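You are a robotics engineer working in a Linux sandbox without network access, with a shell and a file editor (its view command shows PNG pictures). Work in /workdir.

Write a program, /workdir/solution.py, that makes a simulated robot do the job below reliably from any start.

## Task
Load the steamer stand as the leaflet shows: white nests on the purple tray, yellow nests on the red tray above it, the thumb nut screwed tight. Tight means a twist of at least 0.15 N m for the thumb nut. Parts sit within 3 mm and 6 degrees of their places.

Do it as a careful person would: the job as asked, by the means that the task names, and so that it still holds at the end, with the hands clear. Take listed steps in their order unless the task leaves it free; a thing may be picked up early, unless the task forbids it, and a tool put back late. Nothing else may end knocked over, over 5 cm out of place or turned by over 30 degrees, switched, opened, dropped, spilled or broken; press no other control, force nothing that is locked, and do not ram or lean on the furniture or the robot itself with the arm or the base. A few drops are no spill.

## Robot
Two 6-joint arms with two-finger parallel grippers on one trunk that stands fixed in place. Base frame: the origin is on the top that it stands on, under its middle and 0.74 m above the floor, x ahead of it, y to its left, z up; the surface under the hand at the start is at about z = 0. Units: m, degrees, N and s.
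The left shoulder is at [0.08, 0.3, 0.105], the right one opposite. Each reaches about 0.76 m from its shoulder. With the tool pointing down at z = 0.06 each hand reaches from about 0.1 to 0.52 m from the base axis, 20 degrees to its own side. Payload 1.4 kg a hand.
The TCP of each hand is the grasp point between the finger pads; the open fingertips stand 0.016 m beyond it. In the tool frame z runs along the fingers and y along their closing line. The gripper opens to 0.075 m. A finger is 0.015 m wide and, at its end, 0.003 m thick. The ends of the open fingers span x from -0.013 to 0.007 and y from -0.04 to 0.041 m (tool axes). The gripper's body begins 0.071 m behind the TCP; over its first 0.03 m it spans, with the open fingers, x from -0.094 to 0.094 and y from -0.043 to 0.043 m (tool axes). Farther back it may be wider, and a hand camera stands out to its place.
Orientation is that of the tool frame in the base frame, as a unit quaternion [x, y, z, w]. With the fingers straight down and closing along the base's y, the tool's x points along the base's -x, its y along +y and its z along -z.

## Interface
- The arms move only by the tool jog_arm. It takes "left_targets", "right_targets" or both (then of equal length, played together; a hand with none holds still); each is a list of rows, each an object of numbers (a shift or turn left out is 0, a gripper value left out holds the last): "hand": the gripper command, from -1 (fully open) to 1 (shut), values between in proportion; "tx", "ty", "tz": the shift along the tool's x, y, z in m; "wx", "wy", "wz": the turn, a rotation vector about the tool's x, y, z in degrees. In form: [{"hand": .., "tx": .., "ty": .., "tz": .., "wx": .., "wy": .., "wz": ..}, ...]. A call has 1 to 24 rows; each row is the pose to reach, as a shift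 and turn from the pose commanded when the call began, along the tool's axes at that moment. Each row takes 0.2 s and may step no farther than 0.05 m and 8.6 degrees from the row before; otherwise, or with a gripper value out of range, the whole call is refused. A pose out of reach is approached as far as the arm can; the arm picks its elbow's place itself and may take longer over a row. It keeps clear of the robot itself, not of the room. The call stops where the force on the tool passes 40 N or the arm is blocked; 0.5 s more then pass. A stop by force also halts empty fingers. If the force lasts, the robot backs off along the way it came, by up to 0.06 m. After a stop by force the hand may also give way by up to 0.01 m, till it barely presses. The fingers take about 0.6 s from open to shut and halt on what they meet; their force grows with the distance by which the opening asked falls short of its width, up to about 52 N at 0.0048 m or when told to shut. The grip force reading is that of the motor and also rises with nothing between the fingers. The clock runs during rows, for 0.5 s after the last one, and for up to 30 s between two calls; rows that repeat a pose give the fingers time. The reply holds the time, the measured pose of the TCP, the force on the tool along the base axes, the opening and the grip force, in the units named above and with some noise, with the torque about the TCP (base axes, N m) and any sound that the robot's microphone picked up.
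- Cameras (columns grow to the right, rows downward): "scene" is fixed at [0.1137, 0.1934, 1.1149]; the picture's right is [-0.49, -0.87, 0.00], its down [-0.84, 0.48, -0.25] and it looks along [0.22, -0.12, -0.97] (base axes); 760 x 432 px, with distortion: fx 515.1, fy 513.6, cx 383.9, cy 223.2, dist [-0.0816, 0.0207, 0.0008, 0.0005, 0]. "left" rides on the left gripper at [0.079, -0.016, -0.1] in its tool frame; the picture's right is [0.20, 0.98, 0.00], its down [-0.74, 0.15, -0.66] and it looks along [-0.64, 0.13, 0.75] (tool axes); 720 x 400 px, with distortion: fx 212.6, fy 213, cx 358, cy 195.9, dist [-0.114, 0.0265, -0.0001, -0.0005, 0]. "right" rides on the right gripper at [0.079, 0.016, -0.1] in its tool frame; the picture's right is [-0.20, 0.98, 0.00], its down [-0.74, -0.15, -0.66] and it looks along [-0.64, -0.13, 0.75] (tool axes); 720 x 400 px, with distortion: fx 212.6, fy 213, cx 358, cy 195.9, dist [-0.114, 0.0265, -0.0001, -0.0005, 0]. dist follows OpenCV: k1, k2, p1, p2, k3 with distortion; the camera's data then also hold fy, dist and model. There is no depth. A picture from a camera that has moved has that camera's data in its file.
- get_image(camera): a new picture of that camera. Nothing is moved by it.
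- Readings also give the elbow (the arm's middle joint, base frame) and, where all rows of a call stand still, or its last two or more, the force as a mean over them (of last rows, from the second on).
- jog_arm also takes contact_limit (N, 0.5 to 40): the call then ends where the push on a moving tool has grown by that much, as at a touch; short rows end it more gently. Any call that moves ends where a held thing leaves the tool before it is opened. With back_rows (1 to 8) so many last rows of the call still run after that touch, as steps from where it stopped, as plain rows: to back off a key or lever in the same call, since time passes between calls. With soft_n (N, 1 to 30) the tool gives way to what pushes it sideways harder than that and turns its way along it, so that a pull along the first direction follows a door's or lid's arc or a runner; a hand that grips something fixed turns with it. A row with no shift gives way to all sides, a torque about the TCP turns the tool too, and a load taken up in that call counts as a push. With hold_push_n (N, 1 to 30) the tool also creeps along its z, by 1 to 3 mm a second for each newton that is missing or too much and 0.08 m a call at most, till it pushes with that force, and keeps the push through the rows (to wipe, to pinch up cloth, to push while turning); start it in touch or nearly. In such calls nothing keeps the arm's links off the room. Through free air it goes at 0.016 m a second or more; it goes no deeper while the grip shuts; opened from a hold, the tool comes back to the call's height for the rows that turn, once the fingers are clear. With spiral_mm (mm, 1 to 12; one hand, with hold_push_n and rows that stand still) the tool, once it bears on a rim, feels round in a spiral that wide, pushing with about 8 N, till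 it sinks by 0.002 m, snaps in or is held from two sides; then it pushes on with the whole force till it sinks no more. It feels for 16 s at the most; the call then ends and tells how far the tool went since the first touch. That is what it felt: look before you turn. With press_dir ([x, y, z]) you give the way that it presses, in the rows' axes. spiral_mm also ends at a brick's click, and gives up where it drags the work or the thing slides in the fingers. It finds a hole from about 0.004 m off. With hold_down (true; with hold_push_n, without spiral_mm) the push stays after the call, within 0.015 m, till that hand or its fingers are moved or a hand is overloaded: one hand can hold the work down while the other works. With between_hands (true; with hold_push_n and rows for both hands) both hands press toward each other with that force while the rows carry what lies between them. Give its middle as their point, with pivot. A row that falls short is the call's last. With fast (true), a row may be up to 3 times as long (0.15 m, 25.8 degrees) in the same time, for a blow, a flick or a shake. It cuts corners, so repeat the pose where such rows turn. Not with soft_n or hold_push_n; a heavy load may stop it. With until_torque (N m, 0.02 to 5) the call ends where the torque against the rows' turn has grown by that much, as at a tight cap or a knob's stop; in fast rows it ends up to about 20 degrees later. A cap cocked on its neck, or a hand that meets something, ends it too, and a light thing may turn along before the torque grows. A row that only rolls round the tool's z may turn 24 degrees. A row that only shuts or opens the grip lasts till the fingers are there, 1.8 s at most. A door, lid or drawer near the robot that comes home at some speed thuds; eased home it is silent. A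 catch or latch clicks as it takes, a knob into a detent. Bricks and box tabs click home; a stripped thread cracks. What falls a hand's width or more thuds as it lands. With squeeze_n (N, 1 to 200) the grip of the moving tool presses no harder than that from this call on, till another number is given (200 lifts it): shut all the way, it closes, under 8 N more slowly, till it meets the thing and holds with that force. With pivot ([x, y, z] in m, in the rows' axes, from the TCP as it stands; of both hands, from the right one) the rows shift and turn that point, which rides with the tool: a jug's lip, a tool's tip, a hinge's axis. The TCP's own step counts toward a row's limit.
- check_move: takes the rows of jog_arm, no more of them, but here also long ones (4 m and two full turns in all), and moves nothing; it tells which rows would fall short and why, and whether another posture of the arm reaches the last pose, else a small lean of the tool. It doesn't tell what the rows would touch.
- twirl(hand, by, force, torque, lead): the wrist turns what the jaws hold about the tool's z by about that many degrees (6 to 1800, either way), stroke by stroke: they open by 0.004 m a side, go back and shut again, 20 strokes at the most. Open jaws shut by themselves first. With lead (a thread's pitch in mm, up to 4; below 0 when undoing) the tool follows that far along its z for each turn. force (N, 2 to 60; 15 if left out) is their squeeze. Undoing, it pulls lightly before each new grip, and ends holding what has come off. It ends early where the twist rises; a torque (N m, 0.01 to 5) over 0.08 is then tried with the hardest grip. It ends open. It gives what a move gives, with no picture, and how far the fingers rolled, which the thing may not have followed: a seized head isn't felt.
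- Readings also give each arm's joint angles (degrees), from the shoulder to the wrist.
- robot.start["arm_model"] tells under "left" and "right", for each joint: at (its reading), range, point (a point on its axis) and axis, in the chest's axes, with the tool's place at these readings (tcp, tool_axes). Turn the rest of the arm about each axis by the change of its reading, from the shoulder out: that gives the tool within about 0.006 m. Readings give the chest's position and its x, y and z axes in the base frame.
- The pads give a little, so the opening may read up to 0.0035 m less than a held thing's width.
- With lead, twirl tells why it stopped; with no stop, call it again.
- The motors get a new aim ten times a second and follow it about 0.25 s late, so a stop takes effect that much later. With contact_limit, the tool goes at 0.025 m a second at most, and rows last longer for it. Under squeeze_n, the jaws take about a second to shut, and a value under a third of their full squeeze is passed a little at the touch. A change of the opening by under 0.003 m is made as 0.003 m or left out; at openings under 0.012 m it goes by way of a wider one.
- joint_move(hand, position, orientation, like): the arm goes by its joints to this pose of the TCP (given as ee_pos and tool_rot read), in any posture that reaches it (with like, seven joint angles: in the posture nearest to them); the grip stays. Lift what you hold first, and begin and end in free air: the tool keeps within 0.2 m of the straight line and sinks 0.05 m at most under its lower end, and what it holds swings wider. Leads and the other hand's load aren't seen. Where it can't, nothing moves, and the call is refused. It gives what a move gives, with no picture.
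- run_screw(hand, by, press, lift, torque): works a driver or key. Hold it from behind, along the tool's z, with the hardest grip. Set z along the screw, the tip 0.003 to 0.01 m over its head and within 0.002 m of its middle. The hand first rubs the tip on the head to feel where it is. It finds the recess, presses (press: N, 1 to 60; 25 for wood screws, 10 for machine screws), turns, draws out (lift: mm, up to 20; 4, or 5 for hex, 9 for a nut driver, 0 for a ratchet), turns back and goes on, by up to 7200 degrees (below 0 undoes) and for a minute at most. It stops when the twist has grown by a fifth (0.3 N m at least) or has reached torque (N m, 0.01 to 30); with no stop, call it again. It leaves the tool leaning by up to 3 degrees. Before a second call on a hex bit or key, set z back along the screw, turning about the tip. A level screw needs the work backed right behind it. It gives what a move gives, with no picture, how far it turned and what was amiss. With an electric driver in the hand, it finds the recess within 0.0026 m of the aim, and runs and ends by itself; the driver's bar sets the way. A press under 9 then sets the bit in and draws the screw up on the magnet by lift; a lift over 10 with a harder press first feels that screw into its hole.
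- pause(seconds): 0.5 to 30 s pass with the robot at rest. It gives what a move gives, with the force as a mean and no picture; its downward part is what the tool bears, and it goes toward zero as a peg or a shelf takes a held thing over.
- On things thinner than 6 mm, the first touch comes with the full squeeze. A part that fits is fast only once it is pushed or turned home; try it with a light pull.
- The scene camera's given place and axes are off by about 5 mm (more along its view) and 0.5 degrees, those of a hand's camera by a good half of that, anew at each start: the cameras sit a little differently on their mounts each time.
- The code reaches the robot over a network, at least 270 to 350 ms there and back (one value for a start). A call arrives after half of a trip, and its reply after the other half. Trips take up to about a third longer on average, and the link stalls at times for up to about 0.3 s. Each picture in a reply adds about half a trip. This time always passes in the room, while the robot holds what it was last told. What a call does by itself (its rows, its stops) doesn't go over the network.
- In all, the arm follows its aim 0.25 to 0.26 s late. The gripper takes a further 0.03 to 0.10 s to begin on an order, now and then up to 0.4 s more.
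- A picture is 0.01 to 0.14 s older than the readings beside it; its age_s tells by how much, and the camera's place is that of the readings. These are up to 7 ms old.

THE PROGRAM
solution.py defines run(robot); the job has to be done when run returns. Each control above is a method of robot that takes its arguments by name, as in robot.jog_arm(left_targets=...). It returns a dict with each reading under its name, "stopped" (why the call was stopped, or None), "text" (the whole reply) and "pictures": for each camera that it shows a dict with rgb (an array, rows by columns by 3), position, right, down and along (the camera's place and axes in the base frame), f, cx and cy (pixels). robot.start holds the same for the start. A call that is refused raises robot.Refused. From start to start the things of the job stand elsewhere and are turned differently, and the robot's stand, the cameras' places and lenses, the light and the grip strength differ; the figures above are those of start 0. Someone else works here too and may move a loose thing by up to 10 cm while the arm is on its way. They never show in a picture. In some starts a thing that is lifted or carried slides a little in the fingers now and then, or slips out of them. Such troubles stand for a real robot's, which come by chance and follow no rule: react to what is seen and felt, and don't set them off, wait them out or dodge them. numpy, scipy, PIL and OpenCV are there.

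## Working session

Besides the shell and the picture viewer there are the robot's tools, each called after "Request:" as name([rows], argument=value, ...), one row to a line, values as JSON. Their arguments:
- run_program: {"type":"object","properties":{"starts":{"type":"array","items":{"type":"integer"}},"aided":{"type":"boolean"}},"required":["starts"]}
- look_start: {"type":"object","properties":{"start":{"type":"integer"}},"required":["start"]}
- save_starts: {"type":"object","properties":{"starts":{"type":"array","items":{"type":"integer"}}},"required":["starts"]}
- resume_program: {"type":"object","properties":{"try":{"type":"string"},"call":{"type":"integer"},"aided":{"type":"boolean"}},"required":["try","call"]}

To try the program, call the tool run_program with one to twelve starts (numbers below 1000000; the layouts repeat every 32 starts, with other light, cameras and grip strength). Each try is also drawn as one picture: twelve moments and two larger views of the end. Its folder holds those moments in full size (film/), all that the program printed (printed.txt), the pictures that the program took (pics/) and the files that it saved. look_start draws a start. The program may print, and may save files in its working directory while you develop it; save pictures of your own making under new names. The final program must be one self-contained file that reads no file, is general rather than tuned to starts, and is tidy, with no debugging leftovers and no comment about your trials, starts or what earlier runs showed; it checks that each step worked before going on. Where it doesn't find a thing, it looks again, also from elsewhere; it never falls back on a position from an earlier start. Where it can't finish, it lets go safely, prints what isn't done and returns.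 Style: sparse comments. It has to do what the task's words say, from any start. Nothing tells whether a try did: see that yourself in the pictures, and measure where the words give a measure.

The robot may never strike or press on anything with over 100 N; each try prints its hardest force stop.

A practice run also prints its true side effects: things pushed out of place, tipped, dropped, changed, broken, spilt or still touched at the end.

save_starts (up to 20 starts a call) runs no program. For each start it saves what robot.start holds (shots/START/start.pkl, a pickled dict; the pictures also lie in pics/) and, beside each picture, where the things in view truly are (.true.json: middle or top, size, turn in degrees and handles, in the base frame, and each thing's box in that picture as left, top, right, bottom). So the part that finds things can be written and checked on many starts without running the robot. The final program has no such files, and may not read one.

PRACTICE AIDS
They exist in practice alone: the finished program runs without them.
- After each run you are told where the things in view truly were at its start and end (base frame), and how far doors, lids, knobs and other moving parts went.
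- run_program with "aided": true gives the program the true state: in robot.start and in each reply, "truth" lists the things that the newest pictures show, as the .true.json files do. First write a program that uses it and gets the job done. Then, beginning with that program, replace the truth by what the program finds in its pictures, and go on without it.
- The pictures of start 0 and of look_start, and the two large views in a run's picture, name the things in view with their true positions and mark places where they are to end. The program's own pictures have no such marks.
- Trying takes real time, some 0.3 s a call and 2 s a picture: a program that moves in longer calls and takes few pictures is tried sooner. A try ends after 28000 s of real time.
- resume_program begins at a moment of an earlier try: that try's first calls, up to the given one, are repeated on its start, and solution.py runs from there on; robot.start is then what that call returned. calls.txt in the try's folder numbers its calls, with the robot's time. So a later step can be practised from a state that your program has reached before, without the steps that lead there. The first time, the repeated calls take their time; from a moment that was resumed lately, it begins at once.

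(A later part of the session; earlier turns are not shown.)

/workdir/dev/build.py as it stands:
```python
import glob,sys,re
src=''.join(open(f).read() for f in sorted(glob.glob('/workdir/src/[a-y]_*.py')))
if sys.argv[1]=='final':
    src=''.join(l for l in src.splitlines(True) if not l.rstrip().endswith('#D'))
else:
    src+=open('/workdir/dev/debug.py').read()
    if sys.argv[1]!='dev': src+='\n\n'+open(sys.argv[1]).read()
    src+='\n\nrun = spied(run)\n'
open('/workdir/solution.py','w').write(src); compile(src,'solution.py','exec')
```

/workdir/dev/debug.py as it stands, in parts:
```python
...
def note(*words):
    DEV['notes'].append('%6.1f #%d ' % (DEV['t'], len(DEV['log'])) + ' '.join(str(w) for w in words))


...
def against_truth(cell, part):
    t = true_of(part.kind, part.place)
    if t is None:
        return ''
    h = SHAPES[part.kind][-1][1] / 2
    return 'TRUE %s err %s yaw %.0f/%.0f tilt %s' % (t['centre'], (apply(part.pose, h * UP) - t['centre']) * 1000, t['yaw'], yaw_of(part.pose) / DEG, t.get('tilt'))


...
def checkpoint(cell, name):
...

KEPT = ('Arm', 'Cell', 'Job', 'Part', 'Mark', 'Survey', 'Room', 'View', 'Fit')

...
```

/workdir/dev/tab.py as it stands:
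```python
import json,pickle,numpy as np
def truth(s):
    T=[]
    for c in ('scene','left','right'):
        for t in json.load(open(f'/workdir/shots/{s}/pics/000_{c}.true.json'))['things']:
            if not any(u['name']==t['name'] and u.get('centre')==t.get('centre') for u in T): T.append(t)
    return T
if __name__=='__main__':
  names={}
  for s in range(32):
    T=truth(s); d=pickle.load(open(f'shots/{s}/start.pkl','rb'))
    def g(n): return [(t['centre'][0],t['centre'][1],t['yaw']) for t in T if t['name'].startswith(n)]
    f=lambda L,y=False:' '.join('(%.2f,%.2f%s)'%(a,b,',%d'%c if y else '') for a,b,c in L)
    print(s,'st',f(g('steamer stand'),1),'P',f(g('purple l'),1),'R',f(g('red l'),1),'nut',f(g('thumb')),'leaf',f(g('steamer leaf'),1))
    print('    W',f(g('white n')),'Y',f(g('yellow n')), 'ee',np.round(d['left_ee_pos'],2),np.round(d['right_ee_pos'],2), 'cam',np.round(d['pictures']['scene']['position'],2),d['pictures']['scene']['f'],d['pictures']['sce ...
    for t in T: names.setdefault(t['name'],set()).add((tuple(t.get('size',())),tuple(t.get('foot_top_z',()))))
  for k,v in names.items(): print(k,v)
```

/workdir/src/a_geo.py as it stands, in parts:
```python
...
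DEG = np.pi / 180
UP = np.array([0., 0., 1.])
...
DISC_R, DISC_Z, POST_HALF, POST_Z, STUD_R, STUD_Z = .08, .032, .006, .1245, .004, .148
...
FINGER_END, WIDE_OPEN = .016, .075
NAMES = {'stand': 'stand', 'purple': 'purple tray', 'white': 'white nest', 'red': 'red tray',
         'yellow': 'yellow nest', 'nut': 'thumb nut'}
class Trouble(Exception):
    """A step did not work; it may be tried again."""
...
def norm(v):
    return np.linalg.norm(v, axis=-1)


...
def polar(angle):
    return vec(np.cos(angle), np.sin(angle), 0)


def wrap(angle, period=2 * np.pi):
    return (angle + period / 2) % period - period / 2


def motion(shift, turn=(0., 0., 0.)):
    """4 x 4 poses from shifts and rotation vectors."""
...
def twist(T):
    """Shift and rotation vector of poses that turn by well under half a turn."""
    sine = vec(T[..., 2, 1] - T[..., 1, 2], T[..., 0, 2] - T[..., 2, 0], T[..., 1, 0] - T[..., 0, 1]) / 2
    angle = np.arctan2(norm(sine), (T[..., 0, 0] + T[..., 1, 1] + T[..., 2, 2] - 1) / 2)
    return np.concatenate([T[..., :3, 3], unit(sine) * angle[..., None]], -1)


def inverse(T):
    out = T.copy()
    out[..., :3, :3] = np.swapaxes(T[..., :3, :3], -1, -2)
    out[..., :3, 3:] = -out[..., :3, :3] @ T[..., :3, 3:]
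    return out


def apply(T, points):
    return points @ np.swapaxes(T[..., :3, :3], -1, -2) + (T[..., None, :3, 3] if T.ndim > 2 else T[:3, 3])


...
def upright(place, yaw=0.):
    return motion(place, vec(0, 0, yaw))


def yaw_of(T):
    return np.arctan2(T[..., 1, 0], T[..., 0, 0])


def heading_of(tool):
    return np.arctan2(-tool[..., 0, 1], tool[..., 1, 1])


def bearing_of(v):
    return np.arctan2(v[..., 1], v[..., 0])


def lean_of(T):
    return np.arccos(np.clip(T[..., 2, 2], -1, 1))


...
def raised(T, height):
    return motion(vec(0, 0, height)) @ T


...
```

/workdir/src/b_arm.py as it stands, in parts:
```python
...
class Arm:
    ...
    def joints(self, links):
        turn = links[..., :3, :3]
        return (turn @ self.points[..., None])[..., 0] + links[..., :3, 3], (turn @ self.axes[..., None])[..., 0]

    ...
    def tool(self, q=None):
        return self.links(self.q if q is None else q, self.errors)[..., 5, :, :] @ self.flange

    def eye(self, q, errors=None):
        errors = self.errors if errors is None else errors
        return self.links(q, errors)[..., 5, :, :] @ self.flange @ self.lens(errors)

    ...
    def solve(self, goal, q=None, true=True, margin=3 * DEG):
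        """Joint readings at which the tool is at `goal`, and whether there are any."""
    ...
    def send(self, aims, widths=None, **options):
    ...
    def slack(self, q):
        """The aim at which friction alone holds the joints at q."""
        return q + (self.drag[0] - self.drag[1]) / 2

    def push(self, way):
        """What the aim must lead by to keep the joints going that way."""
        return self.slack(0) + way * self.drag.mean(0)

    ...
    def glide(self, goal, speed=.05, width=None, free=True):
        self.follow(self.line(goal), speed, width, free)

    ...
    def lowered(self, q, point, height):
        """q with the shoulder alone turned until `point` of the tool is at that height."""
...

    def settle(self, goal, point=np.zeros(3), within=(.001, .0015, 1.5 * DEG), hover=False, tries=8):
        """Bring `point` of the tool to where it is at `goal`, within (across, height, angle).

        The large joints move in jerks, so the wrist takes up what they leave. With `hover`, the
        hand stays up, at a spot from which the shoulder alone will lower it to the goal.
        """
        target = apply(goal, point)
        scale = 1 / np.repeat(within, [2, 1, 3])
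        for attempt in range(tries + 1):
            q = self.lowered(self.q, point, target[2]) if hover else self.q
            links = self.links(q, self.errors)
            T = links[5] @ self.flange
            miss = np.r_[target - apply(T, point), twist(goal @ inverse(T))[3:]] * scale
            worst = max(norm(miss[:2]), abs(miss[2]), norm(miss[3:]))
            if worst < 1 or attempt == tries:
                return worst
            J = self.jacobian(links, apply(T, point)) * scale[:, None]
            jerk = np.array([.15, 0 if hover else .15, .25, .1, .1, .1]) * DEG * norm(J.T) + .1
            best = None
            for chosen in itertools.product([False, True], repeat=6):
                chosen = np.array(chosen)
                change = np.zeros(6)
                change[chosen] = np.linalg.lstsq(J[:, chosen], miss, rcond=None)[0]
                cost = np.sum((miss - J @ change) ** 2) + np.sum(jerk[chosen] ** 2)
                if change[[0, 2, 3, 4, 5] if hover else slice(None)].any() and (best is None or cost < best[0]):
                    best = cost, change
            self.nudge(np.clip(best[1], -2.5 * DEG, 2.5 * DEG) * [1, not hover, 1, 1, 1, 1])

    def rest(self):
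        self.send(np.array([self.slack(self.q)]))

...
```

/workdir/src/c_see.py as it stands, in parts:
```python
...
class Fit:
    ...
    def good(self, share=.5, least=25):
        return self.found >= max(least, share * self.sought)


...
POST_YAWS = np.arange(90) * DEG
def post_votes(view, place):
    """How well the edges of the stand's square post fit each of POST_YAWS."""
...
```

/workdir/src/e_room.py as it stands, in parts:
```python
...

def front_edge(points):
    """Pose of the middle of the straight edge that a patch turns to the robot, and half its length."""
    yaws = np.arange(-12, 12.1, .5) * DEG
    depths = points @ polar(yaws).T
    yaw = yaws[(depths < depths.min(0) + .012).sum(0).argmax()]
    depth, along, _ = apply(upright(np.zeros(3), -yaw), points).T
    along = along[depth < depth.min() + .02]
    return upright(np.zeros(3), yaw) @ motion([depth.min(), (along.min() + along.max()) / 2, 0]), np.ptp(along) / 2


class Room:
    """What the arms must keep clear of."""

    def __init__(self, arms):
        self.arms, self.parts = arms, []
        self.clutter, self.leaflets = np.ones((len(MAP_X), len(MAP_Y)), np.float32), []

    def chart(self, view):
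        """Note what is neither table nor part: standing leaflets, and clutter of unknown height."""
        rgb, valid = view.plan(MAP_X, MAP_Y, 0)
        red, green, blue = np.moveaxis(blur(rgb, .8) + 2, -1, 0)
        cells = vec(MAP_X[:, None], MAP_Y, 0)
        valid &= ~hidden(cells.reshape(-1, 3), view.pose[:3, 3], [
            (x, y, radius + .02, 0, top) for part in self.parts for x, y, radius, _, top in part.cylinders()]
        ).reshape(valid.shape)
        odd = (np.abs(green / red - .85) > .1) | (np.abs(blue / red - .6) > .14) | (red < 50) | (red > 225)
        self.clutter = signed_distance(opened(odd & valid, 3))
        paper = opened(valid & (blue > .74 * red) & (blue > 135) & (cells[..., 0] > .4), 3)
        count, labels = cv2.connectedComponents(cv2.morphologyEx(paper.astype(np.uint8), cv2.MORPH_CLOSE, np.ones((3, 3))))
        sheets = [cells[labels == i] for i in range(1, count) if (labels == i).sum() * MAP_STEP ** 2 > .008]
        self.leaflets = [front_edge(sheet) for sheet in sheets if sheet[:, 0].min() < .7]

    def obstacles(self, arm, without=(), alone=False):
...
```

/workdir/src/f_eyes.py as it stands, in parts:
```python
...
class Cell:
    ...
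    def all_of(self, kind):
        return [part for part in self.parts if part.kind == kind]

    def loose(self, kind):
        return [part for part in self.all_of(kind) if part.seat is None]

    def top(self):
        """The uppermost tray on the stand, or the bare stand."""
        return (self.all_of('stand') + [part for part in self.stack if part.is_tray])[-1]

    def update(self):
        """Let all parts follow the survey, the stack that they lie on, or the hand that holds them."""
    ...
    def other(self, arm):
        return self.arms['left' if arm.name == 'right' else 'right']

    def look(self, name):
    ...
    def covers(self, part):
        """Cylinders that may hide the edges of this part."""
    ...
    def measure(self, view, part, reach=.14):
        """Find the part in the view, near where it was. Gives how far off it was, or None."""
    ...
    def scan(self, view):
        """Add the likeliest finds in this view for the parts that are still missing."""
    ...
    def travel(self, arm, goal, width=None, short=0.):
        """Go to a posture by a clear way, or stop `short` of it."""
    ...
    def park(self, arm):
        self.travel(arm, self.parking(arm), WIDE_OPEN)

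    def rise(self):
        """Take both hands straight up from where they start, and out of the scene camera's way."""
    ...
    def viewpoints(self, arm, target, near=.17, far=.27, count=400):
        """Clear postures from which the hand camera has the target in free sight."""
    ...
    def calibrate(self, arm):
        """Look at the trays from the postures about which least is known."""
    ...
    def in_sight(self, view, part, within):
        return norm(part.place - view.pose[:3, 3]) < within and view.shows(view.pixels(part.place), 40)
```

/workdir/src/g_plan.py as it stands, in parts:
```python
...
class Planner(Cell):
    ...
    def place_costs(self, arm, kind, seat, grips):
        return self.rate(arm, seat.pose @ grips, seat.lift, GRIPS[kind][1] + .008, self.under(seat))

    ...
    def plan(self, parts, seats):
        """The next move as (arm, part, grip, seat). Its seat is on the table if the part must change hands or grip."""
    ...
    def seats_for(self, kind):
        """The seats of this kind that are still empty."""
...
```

View /workdir/dev/m1.png

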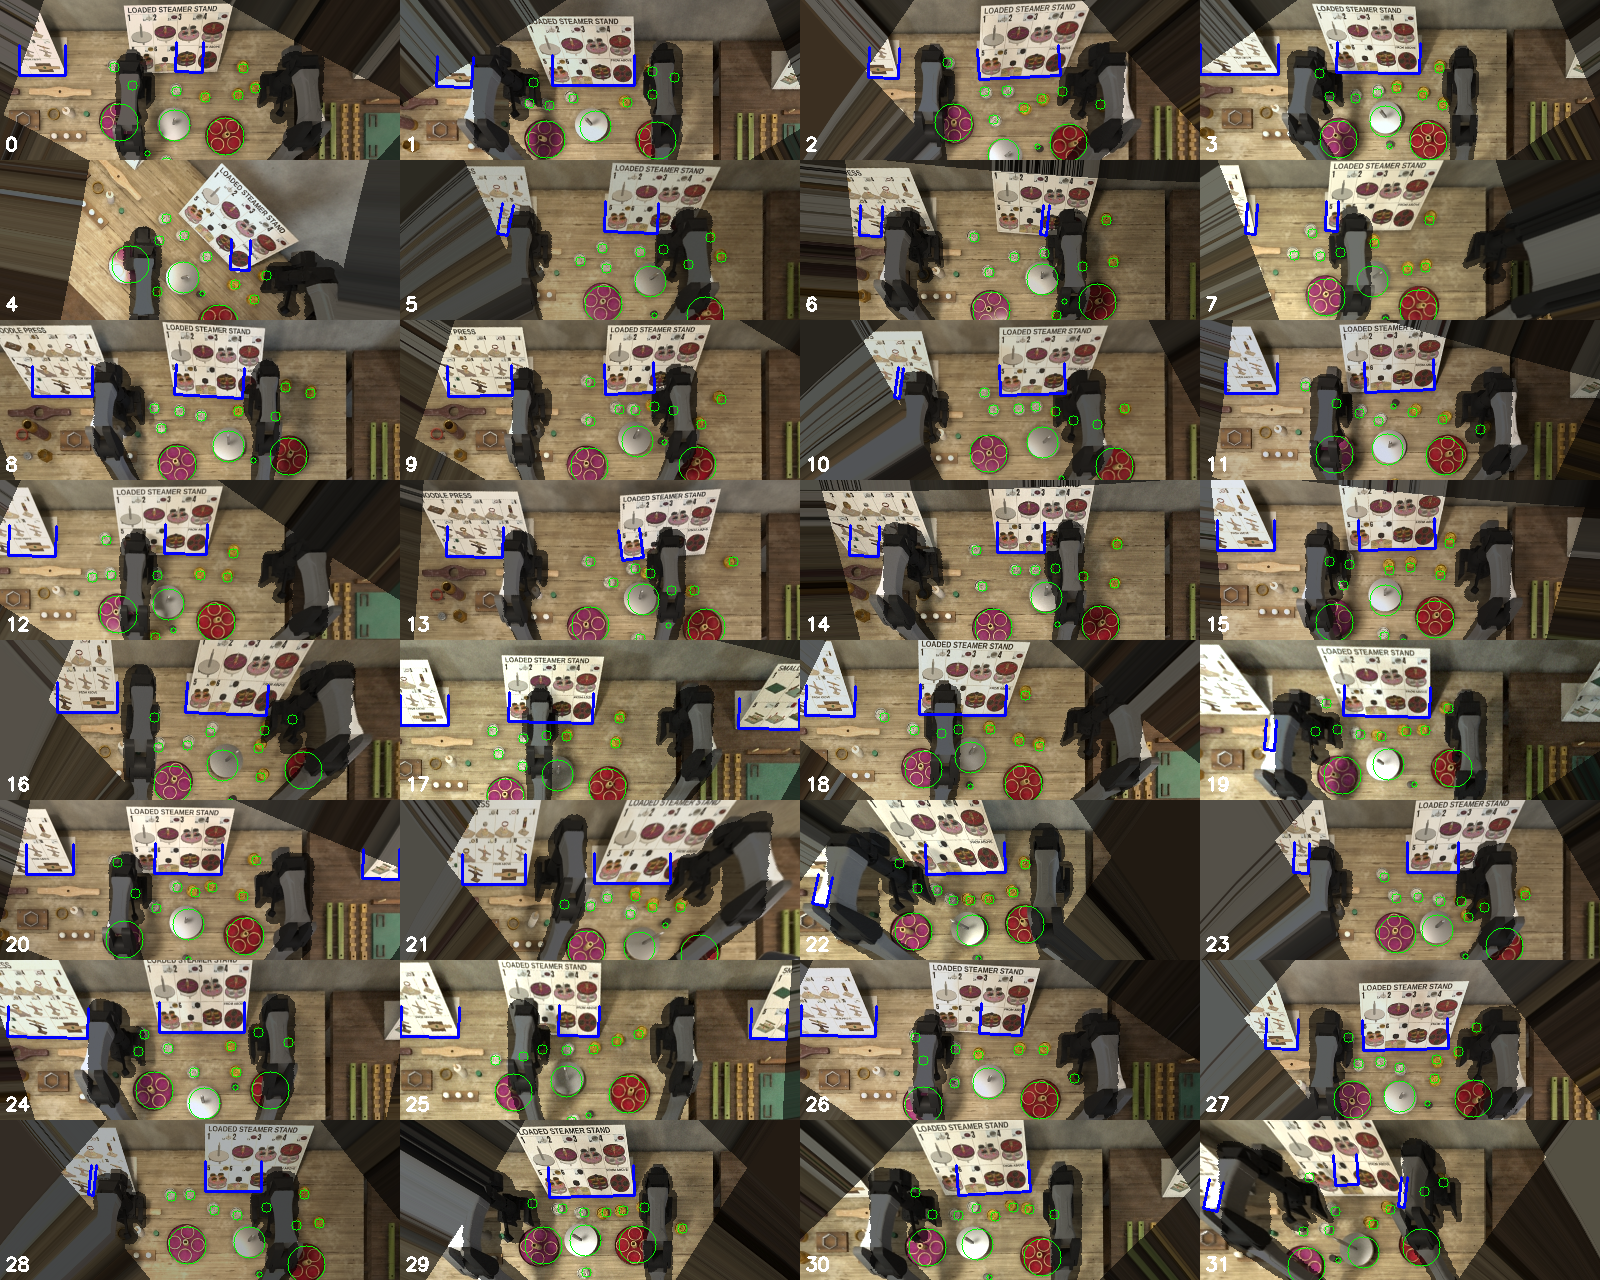

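```bash
cd /workdir && python - <<'E'
f='src/e_room.py'
s=open(f).read()
a=s.index("def front_edge("); b=s.index("class Room:")
s=s[:a]+'''def front_edge(points, yaws):
    """The longest edge that a patch turns to the origin: pose of its middle, and half its length."""
    corners = cv2.convexHull(points[:, :2].astype(np.float32))[:, 0]
    rim = np.vstack([np.linspace(a, b, 2 + int(norm(a - b) / .002)) for a, b in zip(corners, np.roll(corners, 1, 0))])
    depths = rim @ polar(yaws)[:, :2].T
    yaw = yaws[((depths < depths.min(0) + .006).sum(0) * depths.min(0)).argmax()]
    depth, along = rim @ polar(yaw)[:2], rim @ polar(yaw + np.pi / 2)[:2]
    along = along[depth < depth.min() + .025]
    return upright(np.zeros(3), yaw) @ motion([depth.min(), (along.min() + along.max()) / 2, 0]), np.ptp(along) / 2


'''+s[b:]
s=s.replace("(cells[..., 0] > .4), 3)","(cells[..., 0] > .33), 3)")
s=s.replace('''        self.leaflets = [front_edge(sheet) for sheet in sheets if sheet[:, 0].min() < .7]
''','''        middle = np.mean([part.place for part in self.parts], 0) * [.7, 1, 0]
        self.leaflets, yaws = [], np.arange(-60, 60, .5) * DEG
        for sheet in sorted(sheets, key=lambda sheet: norm(sheet - middle).min()):
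            pose, half = front_edge(sheet - middle, yaws)
            self.leaflets.append((motion(middle) @ pose, half))
            yaws = yaw_of(self.leaflets[0][0]) + np.arange(-8, 8, .5) * DEG
''')
open(f,'w').write(s)
E
python dev/v3.py
```

```text
(no output)
```

View /workdir/dev/m1.png

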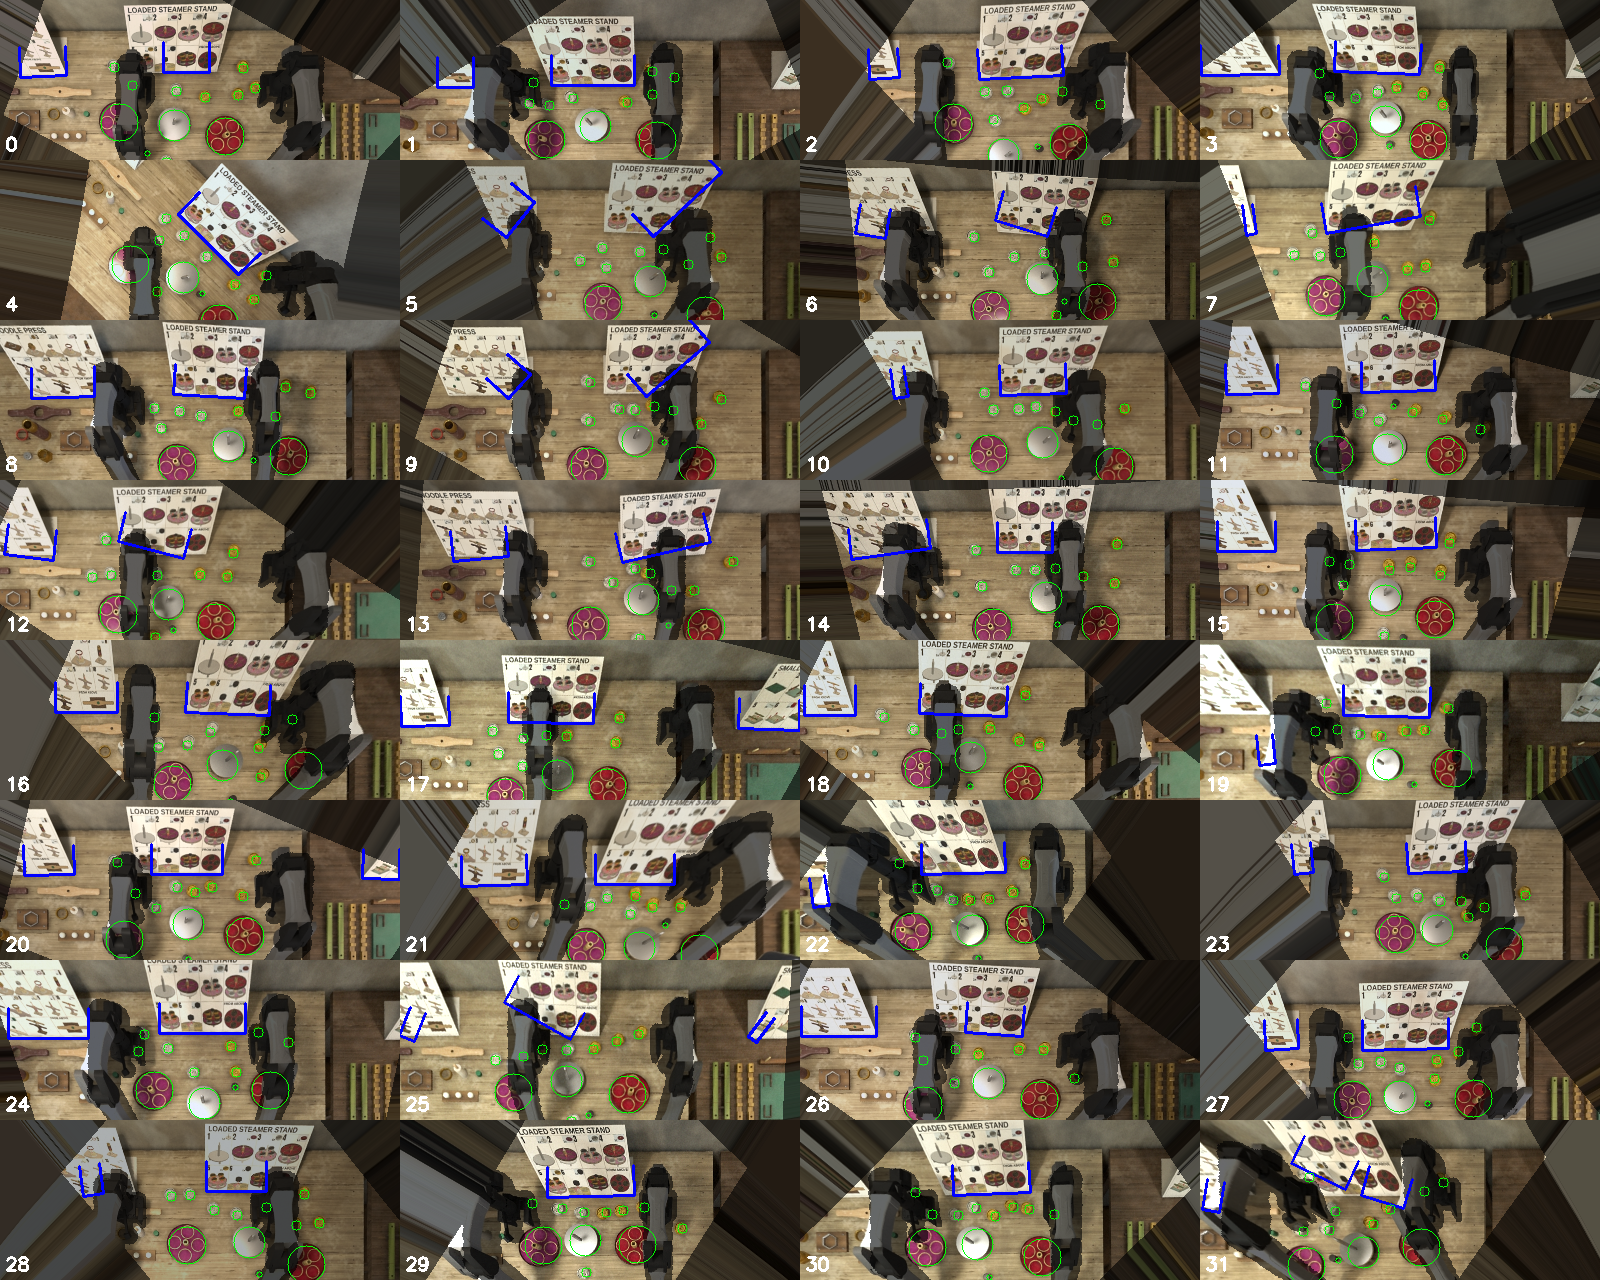

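```bash
cd /workdir && cat > src/h_hands.py <<'E'


# ---------------------------------------------------------------- picking and placing

class Moved(Trouble):
    """A part is not where it was."""


class Handler(Planner):
    """Picking up, carrying and setting down."""

    def confirm(self, arm, part, within):
        """Measure the part with the hand's camera; it must be within so much of where it was."""
        view = self.look(arm.name)
        off = self.measure(view, part)
        if off is None:
            raise Trouble(f'the {NAMES[part.kind]} is not to be seen')
        if off > within:
            raise Moved(f'the {NAMES[part.kind]} has moved')
        return view

    def posture(self, arm, goal):
        q, reached = arm.solve(goal, margin=DEG)
        if not reached:
            raise Trouble(f'the {arm.name} arm cannot reach there')
        return q

    def approach(self, arm, part, offset, width=None):
        """Bring the tool to `offset` from the part, with a look at it before the last stretch."""
        self.park(self.other(arm))
        self.travel(arm, self.posture(arm, part.pose @ offset), width, short=.07)
        view = self.look(arm.name)
        if self.in_sight(view, part, .35) and (self.measure(view, part) or 0) > .02:
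            raise Moved(f'the {NAMES[part.kind]} has moved')
        self.travel(arm, self.posture(arm, part.pose @ offset), width)
        part.mark = None
        return self.confirm(arm, part, .02)

    def find_hold(self, arm, view, spread):
        """Measure how the part lies in the hand. Gives how far that has changed, or None if it is not seen."""
        part = arm.load
        fit = view.fit(part.kind, view.pose @ arm.hold, np.array(spread), (5, 3, 2, 2), self.covers(part))
        change = twist(inverse(arm.hold) @ fit.pose)
        note('hold', part.kind, fit.found, fit.sought, change[:3] * 1000, change[3:] / DEG)  #D
        if not fit.good(.5, 20):
            return None
        arm.hold = fit.pose
        self.update()
        note('   held', against_truth(self, part), 'lean %.1f' % (lean_of(part.pose) / DEG), 'pad', apply(inverse(part.held), PAD) * 1000)  #D
        return norm(change[:3])

    def pick(self, arm, part, grip):
        _, width, squeeze = GRIPS[part.kind]
        self.approach(arm, part, raised(grip, HOVER), WIDE_OPEN)
        arm.glide(raised(part.pose @ grip, .018))
        self.confirm(arm, part, .006)
        arm.glide(part.pose @ grip)
        arm.settle(part.pose @ grip, PAD, (.0015, .0015, 2 * DEG), tries=4)
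        self.confirm(arm, part, .004)
        for _ in range(3):
            arm.grip(0, squeeze)
            if arm.width < width + .002:
                break
        note('gripped', part.kind, 'width %.1f' % (arm.width * 1000), arm.reply[arm.name + '_grip_force'])  #D
        if abs(arm.width - width) > .005:
            raise Trouble(f'the fingers missed the {NAMES[part.kind]}')
        view = self.look(arm.name)
        if not part.is_tray:
            part.pose = upright(part.place, heading_of(arm.tool()))
        arm.load, arm.hold, part.mark = part, inverse(view.pose) @ part.pose, None
        self.find_hold(arm, view, [.003, .003, .001, DEG, DEG, .05] if part.is_tray else [.0007, .004, .0005, .5 * DEG, .5 * DEG, .001])
        arm.glide(raised(arm.tool(), HOVER - .005))
        self.check_hold(arm, self.look(arm.name))

    def check_hold(self, arm, view):
        part = arm.load
        spread = [.003, .003, .003, 4 * DEG, 4 * DEG, .1] if part.is_tray else [.0005, .0005, .0007, DEG, DEG, .001]
        if self.find_hold(arm, view, spread) is None:
            raise Trouble(f'the {NAMES[part.kind]} is not seen in the hand')

    def best_turn(self, arm, seat):
        """The turn on its seat at which the held part is best set down."""
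        part = arm.load
        turns = upright(np.zeros(3), TURNS[::9] if part.is_tray and seat.base else np.arange(0, 360, 5) * DEG)
        costs = self.place_costs(arm, part.kind, seat, turns @ inverse(part.held))
        if not np.isfinite(costs.min()):
            raise Trouble(f'the {NAMES[part.kind]} cannot be set down from this grip')
        return turns[costs.argmin()]

    def let_go(self, arm, rise):
        part = arm.load
        self.update()
        arm.grip(GRIPS[part.kind][1] + .009)
        arm.load, part.held = None, None
        arm.glide(raised(arm.tool(), rise))

    def lower(self, arm, seat, turn, above):
        """Bring the held part over its seat and lower it with the shoulder alone. Gives how it then lies off."""
        part = arm.load
        point, goal = part.held[:3, 3], seat.pose @ turn @ inverse(part.held)
        worst = arm.settle(goal, point, (.0005, .001, 2 * DEG), hover=True)
        note('settled', '%.1f' % worst)  #D
        arm.glide_shoulder(arm.lowered(arm.q, point, seat.height - .001)[1])
        self.update()
        note('lowered', (part.place - seat.pose[:3, 3]) * 1000, arm.reply[arm.name + '_ft_force'])  #D
        return part.place - seat.pose[:3, 3]

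    def seat_nest(self, arm, seat):
        nest, tray = arm.load, seat.base
        turn = self.best_turn(arm, seat)
        view = self.approach(arm, tray, raised(seat.offset @ turn @ inverse(nest.held), seat.lift - .005))
        self.check_hold(arm, view)
        arm.glide(raised(seat.pose @ turn @ inverse(nest.held), .011))
        tray.mark = None
        self.check_hold(arm, self.confirm(arm, tray, .006))
        self.lower(arm, seat, turn, .011)
        self.look(arm.name)
        self.let_go(arm, .03)
        nest.seat = seat
        self.stack.append(nest)
        self.confirm(arm, tray, .01)
        note('NEST', against_truth(self, nest), against_truth(self, tray))  #D

    def study_stand(self, arm):
        """Measure the stand from several sides, and the turn of its square post."""
        stand, votes = self.top(), []
        self.park(self.other(arm))
        stand.mark, bearings = None, []
        for _ in range(6):
            q = self.viewpoints(arm, stand.place + .05 * UP, .15, .24)
            if not len(q):
                continue
            sides = bearing_of(arm.eye(q)[:, :3, 3] - stand.place)
            new = np.abs(wrap(sides[:, None] - np.r_[bearings, np.inf].clip(-9, 9), np.pi / 2))[:, :-1].min(1, initial=25 * DEG)
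            best = (new / (25 * DEG) - .3 * np.abs(q - arm.q).max(1) - 3 * arm.eye(q)[:, 2, 3]).argmax()
            self.travel(arm, q[best], WIDE_OPEN)
            arm.rest()
            view = self.look(arm.name)
            off = self.measure(view, stand)
            if off is None:
                continue
            if off > .008:
                votes, bearings = [], []
            bearings.append(sides[best])
            if not stand.is_tray:
                votes.append(post_votes(view, stand.place))
                note('votes', votes[-1].argmax(), '%.1f' % np.ptp(votes[-1]))  #D
            if len(bearings) == (2 if stand.is_tray else 3):
                if votes:
                    stand.pose = stand.mark.pose = stand.mark.first = upright(stand.place, POST_YAWS[sum(votes).argmax()])
                    note('stand', against_truth(self, stand))  #D
                return
        raise Trouble('the stand is not to be seen')

    def seat_tray(self, arm, seat):
        tray = arm.load
        turn = self.best_turn(arm, seat)
        self.travel(arm, self.posture(arm, raised(seat.pose @ turn @ inverse(tray.held), seat.lift)))
        self.check_hold(arm, self.look(arm.name))

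        def goal(height):
            return raised(seat.pose @ turn @ inverse(tray.held), height - seat.height)

        worst = arm.settle(goal(STUD_Z + .007), tray.held[:3, 3], (.0007, .002, DEG))
        note('settled', '%.1f' % worst)  #D
        self.check_hold(arm, self.look(arm.name))
        for height in [STUD_Z - .012, POST_Z - .012, (POST_Z + seat.height) / 2, seat.height + .001]:
            arm.glide(goal(height), .03, free=False)
            self.check_hold(arm, self.look(arm.name))
            note('down', '%.3f' % height, twist(inverse(goal(height) @ tray.held) @ tray.pose) * np.repeat([1000, 1 / DEG], 3), arm.reply[arm.name + '_ft_force'], against_truth(self, seat.base))  #D
        self.let_go(arm, STUD_Z - seat.height - .02)
        seat.offset, tray.seat, seat.base.mark = seat.offset @ turn, seat, None
        self.stack.append(tray)
        tray.pose = seat.pose
        self.confirm(arm, tray, .02)
E
python - <<'E'
def sub(f,a,b,n=1):
    s=open(f).read(); assert a in s,(f,a); open(f,'w').write(s.replace(a,b) if n==0 else s.replace(a,b,n))
sub('src/b_arm.py','''    def settle(self''','''    def glide_shoulder(self, angle):
        """Turn the shoulder alone, slowly, while friction holds the other joints."""
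        way = np.sign(angle - self.q[1]) * np.eye(6)[1]
        path = np.linspace(self.q, self.q + way * abs(angle - self.q[1]), 7)[1:]
        self.send(np.vstack([path + self.push(way), path[-1] + self.push(way), self.slack(path[-1])]))

    def settle(self''')
sub('dev/debug.py',"KEPT = ('Arm',","KEPT = ('Planner', 'Handler', 'Seat', 'Arm',")
E
cat > dev/x2.py <<'E'
def run(robot):
    c = Handler(robot)
    c.rise()
    view = c.look('scene')
    c.scan(view); c.room.chart(view)
    for tray in c.all_of('purple') + c.all_of('red'):
        c.measure(view, tray)
    for arm in c.arms.values():
        c.calibrate(arm)
        c.park(arm)
    checkpoint(c, 'calibrated')
    for kind in ('purple', 'white', 'red', 'yellow'):
        while c.loose(kind):
            arm, part, grip, seat = c.plan(c.loose(kind), c.seats_for(kind))
            try:
                if part.is_tray:
                    c.study_stand(arm)
                    arm, part, grip, seat = c.plan(c.loose(kind), c.seats_for(kind))
                c.pick(arm, part, grip)
            except Moved as e:
                note('MOVED', e); continue
            (c.seat_tray if part.is_tray else c.seat_nest)(arm, seat)
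        checkpoint(c, kind)
E
python dev/build.py dev/x2.py
```

```text
(no output)
```

Request:
run_program(starts=[3,14,20,27], aided=true)

```text
start 3: the program ran to its end; ended at 381 s after 193 calls; force stops 0; side effects: ns white3 is still touched; picture: runs/011_start3/film.png
truly, at the start (base frame, m): steamer stand middle [0.345, 0.07, 0.074], turned -90.0 degrees; purple lined steaming tray middle [0.251, 0.308, 0.025], turned -27.0 degrees; white noodle nest middle [0.483, 0.11, 0.009], turned 53.0 degrees; white noodle nest middle [0.459, 0.221, 0.009], turned 120.0 degrees; white noodle nest middle [0.465, 0.353, 0.009], turned 58.0 degrees; white noodle nest middle [0.584, 0.4, 0.009], turned 173.0 degrees; red lined steaming tray middle [0.24, -0.141, 0.025], turned -173.0 degrees; yellow noodle nest middle [0.506, 0.017, 0.009], turned 91.0 degrees; yellow noodle nest middle [0.474, -0.115, 0.009], turned 114.0 degrees; yellow noodle nest middle [0.606, -0.196, 0.009], turned -67.0 degrees; yellow noodle nest middle [0.421, -0.214, 0.009], turned 101.0 degrees; thumb nut middle [0.215, 0.052, 0.012], turned 29.0 degrees; plunger cap middle [0.375, 0.51, 0.011], turned 90.0 degrees; stiff dough ball middle [0.265, 0.545, 0.023], turned 90.0 degrees; plunger peg middle [0.375, 0.585, 0.053], turned 90.0 degrees; steamer leaflet middle [0.674, 0.107, 0.133], turned -92.0 degrees
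truly, at the end (base frame, m): steamer stand middle [0.345, 0.07, 0.074], turned -90.0 degrees; purple lined steaming tray middle [0.345, 0.07, 0.057], turned -90.0 degrees; white noodle nest middle [0.345, 0.01, 0.047], turned -9.0 degrees; white noodle nest middle [0.287, 0.069, 0.047], turned -26.0 degrees; white noodle nest middle [0.404, 0.068, 0.047], turned 9.0 degrees; white noodle nest middle [0.345, 0.129, 0.054], turned 143.0 degrees; red lined steaming tray middle [0.24, -0.141, 0.025], turned -173.0 degrees; yellow noodle nest middle [0.506, 0.017, 0.009], turned 91.0 degrees; yellow noodle nest middle [0.474, -0.115, 0.009], turned 114.0 degrees; yellow noodle nest middle [0.606, -0.196, 0.009], turned -67.0 degrees; yellow noodle nest middle [0.421, -0.214, 0.009], turned 101.0 degrees; thumb nut middle [0.215, 0.052, 0.012], turned 29.0 degrees; steamer leaflet middle [0.674, 0.107, 0.133], turned -92.0 degrees; plunger cap middle [0.375, 0.51, 0.011], turned 90.0 degrees; stiff dough ball middle [0.265, 0.545, 0.023], turned 90.0 degrees
Traceback (most recent call last):
  File "solution.py", line 1536, in run
    body(spy)
    ~~~~^^^^^
  File "solution.py", line 1566, in run
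    (c.seat_tray if part.is_tray else c.seat_nest)(arm, seat)
    ~~~~~~~~~~~~~~~~~~~~~~~~~~~~~~~~~~~~~~~~~~~~~~^^^^^^^^^^^
  File "solution.py", line 1382, in seat_nest
    self.check_hold(arm, self.confirm(arm, tray, .006))
                         ~~~~~~~~~~~~^^^^^^^^^^^^^^^^^
  File "solution.py", line 1284, in confirm
    raise Trouble(f'the {NAMES[part.kind]} is not to be seen')
<run_path>.Trouble: the purple tray is not to be seen

start 14: the program ran to its end; ended at 380 s after 202 calls; force stops 0; side effects: ns white3 is still touched; picture: runs/011_start14/film.png
truly, at the start (base frame, m): steamer stand middle [0.365, -0.232, 0.074], turned -91.0 degrees; purple lined steaming tray middle [0.21, 0.034, 0.025], turned 133.0 degrees; white noodle nest middle [0.495, -0.18, 0.009], turned 90.0 degrees; white noodle nest middle [0.496, -0.081, 0.009], turned 131.0 degrees; white noodle nest middle [0.416, 0.088, 0.009], turned 35.0 degrees; white noodle nest middle [0.596, 0.119, 0.009], turned -166.0 degrees; red lined steaming tray middle [0.228, -0.504, 0.025], turned 19.0 degrees; yellow noodle nest middle [0.507, -0.279, 0.009], turned -20.0 degrees; yellow noodle nest middle [0.629, -0.586, 0.009], turned -131.0 degrees; yellow noodle nest middle [0.467, -0.418, 0.009], turned 92.0 degrees; yellow noodle nest middle [0.432, -0.575, 0.009], turned 91.0 degrees; thumb nut middle [0.225, -0.287, 0.012], turned -121.0 degrees; plunger peg middle [0.375, 0.285, 0.053], turned 90.0 degrees; plunger cap middle [0.375, 0.21, 0.011], turned 90.0 degrees; knurled collar middle [0.375, 0.375, 0.007], turned 90.0 degrees; pale plunger bar middle [0.485, 0.34, 0.008], turned -91.0 degrees
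truly, at the end (base frame, m): steamer stand middle [0.365, -0.232, 0.074], turned -91.0 degrees; purple lined steaming tray middle [0.365, -0.232, 0.057], turned 89.0 degrees; white noodle nest middle [0.365, -0.291, 0.047], turned -6.0 degrees; white noodle nest middle [0.424, -0.232, 0.047], turned 116.0 degrees; white noodle nest middle [0.308, -0.231, 0.047], turned -10.0 degrees; white noodle nest middle [0.367, -0.172, 0.056], turned 139.0 degrees; red lined steaming tray middle [0.228, -0.504, 0.025], turned 19.0 degrees; yellow noodle nest middle [0.507, -0.279, 0.009], turned -20.0 degrees; yellow noodle nest middle [0.629, -0.586, 0.009], turned -131.0 degrees; yellow noodle nest middle [0.467, -0.418, 0.009], turned 92.0 degrees; yellow noodle nest middle [0.432, -0.575, 0.009], turned 91.0 degrees; thumb nut middle [0.225, -0.287, 0.012], turned -121.0 degrees; steamer leaflet middle [0.679, -0.205, 0.133], turned -90.0 degrees; plunger cap middle [0.375, 0.21, 0.011], turned 90.0 degrees
Traceback (most recent call last):
  File "solution.py", line 1536, in run
    body(spy)
    ~~~~^^^^^
  File "solution.py", line 1566, in run
    (c.seat_tray if part.is_tray else c.seat_nest)(arm, seat)
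    ~~~~~~~~~~~~~~~~~~~~~~~~~~~~~~~~~~~~~~~~~~~~~~^^^^^^^^^^^
  File "solution.py", line 1382, in seat_nest
    self.check_hold(arm, self.confirm(arm, tray, .006))
                         ~~~~~~~~~~~~^^^^^^^^^^^^^^^^^
  File "solution.py", line 1284, in confirm
    raise Trouble(f'the {NAMES[part.kind]} is not to be seen')
<run_path>.Trouble: the purple tray is not to be seen

start 20: the program ran to its end; ended at 174 s after 75 calls; force stops 0; side effects: none; picture: runs/011_start20/film.png
truly, at the start (base frame, m): steamer stand middle [0.326, 0.059, 0.074], turned -85.0 degrees; purple lined steaming tray middle [0.25, 0.375, 0.025], turned 89.0 degrees; white noodle nest middle [0.51, 0.111, 0.009], turned -146.0 degrees; white noodle nest middle [0.409, 0.218, 0.009], turned 8.0 degrees; white noodle nest middle [0.481, 0.323, 0.009], turned 142.0 degrees; white noodle nest middle [0.636, 0.414, 0.009], turned 84.0 degrees; red lined steaming tray middle [0.267, -0.23, 0.025], turned 159.0 degrees; yellow noodle nest middle [0.485, 0.025, 0.009], turned 92.0 degrees; yellow noodle nest middle [0.51, -0.063, 0.009], turned 127.0 degrees; yellow noodle nest middle [0.467, -0.217, 0.009], turned 151.0 degrees; yellow noodle nest middle [0.645, -0.282, 0.009], turned 9.0 degrees; thumb nut middle [0.151, 0.058, 0.012], turned 177.0 degrees; plunger cap middle [0.375, 0.51, 0.011], turned 90.0 degrees; stiff dough ball middle [0.265, 0.545, 0.023], turned 90.0 degrees; plunger peg middle [0.375, 0.585, 0.053], turned 90.0 degrees; steamer leaflet middle [0.671, 0.09, 0.133], turned -91.0 degrees
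truly, at the end (base frame, m): steamer stand middle [0.326, 0.059, 0.074], turned -85.0 degrees; purple lined steaming tray middle [0.245, 0.372, 0.025], turned 90.0 degrees; white noodle nest middle [0.51, 0.111, 0.009], turned -146.0 degrees; white noodle nest middle [0.409, 0.218, 0.009], turned 8.0 degrees; white noodle nest middle [0.481, 0.323, 0.009], turned 142.0 degrees; white noodle nest middle [0.636, 0.414, 0.009], turned 84.0 degrees; red lined steaming tray middle [0.267, -0.23, 0.025], turned 159.0 degrees; yellow noodle nest middle [0.485, 0.025, 0.009], turned 92.0 degrees; yellow noodle nest middle [0.51, -0.063, 0.009], turned 127.0 degrees; yellow noodle nest middle [0.467, -0.217, 0.009], turned 151.0 degrees; yellow noodle nest middle [0.645, -0.282, 0.009], turned 9.0 degrees; thumb nut middle [0.151, 0.058, 0.012], turned 177.0 degrees; stiff dough ball middle [0.265, 0.545, 0.023], turned 90.0 degrees; plunger cap middle [0.375, 0.51, 0.011], turned 90.0 degrees; stiff dough ball middle [0.265, 0.605, 0.023], turned 90.0 degrees; plunger peg middle [0.375, 0.585, 0.053], turned 90.0 degrees
^^^^^^^^^^^^^^^^^^^^^^^^^^^^^^
  File "solution.py", line 324, in glide
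    self.follow(self.line(goal), speed, width, free)
    ~~~~~~~~~~~^^^^^^^^^^^^^^^^^^^^^^^^^^^^^^^^^^^^^
  File "solution.py", line 302, in follow
    self.send(np.vstack([aims, aims[-1], self.slack(Q[-1])]), width)
    ~~~~~~~~~^^^^^^^^^^^^^^^^^^^^^^^^^^^^^^^^^^^^^^^^^^^^^^^^^^^^^^^
  File "solution.py", line 266, in send
    raise Trouble(f'the {self.name} arm stopped: {why}')
<run_path>.Trouble: the left arm stopped: stopped in row 7 (left hand): the held thing left the tool; the commanded pose is now the measured one

start 27: the program ran to its end; ended at 329 s after 158 calls; force stops 0; side effects: ns white3 is still touched; picture: runs/011_start27/film.png
truly, at the start (base frame, m): steamer stand middle [0.268, 0.004, 0.074], turned -100.0 degrees; purple lined steaming tray middle [0.25, 0.238, 0.025], turned -71.0 degrees; white noodle nest middle [0.41, 0.001, 0.009], turned 83.0 degrees; white noodle nest middle [0.442, 0.096, 0.009], turned 136.0 degrees; white noodle nest middle [0.431, 0.208, 0.009], turned 162.0 degrees; white noodle nest middle [0.563, 0.257, 0.009], turned 157.0 degrees; red lined steaming tray middle [0.258, -0.37, 0.025], turned 158.0 degrees; yellow noodle nest middle [0.357, -0.172, 0.009], turned 79.0 degrees; yellow noodle nest middle [0.45, -0.184, 0.009], turned 136.0 degrees; yellow noodle nest middle [0.492, -0.292, 0.009], turned 16.0 degrees; yellow noodle nest middle [0.614, -0.381, 0.009], turned -8.0 degrees; thumb nut middle [0.234, -0.139, 0.012], turned -82.0 degrees; plunger cap middle [0.325, 0.41, 0.011], turned 90.0 degrees; plunger peg middle [0.325, 0.485, 0.053], turned 90.0 degrees; stiff dough ball middle [0.215, 0.445, 0.023], turned 90.0 degrees; pale plunger bar middle [0.435, 0.54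, 0.008], turned -91.0 degrees
truly, at the end (base frame, m): steamer stand middle [0.268, 0.004, 0.074], turned -100.0 degrees; purple lined steaming tray middle [0.269, 0.003, 0.057], turned -100.0 degrees; white noodle nest middle [0.41, 0.001, 0.009], turned 83.0 degrees; white noodle nest middle [0.442, 0.096, 0.009], turned 136.0 degrees; white noodle nest middle [0.279, 0.061, 0.047], turned 112.0 degrees; white noodle nest middle [0.211, 0.012, 0.057], turned -162.0 degrees; red lined steaming tray middle [0.258, -0.37, 0.025], turned 158.0 degrees; yellow noodle nest middle [0.357, -0.172, 0.009], turned 79.0 degrees; yellow noodle nest middle [0.45, -0.184, 0.009], turned 136.0 degrees; yellow noodle nest middle [0.492, -0.292, 0.009], turned 16.0 degrees; yellow noodle nest middle [0.614, -0.381, 0.009], turned -8.0 degrees; thumb nut middle [0.234, -0.139, 0.012], turned -82.0 degrees; steamer leaflet middle [0.613, -0.019, 0.133], turned -89.0 degrees; plunger cap middle [0.325, 0.41, 0.011], turned 90.0 degrees; stiff dough ball middle [0.215, 0.445, 0.023], turned 90.0 degrees
Traceback (most recent call last):
  File "solution.py", line 1536, in run
    body(spy)
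    ~~~~^^^^^
  File "solution.py", line 1566, in run
    (c.seat_tray if part.is_tray else c.seat_nest)(arm, seat)
    ~~~~~~~~~~~~~~~~~~~~~~~~~~~~~~~~~~~~~~~~~~~~~~^^^^^^^^^^^
  File "solution.py", line 1382, in seat_nest
    self.check_hold(arm, self.confirm(arm, tray, .006))
                         ~~~~~~~~~~~~^^^^^^^^^^^^^^^^^
  File "solution.py", line 1284, in confirm
    raise Trouble(f'the {NAMES[part.kind]} is not to be seen')
<run_path>.Trouble: the purple tray is not to be seen
```

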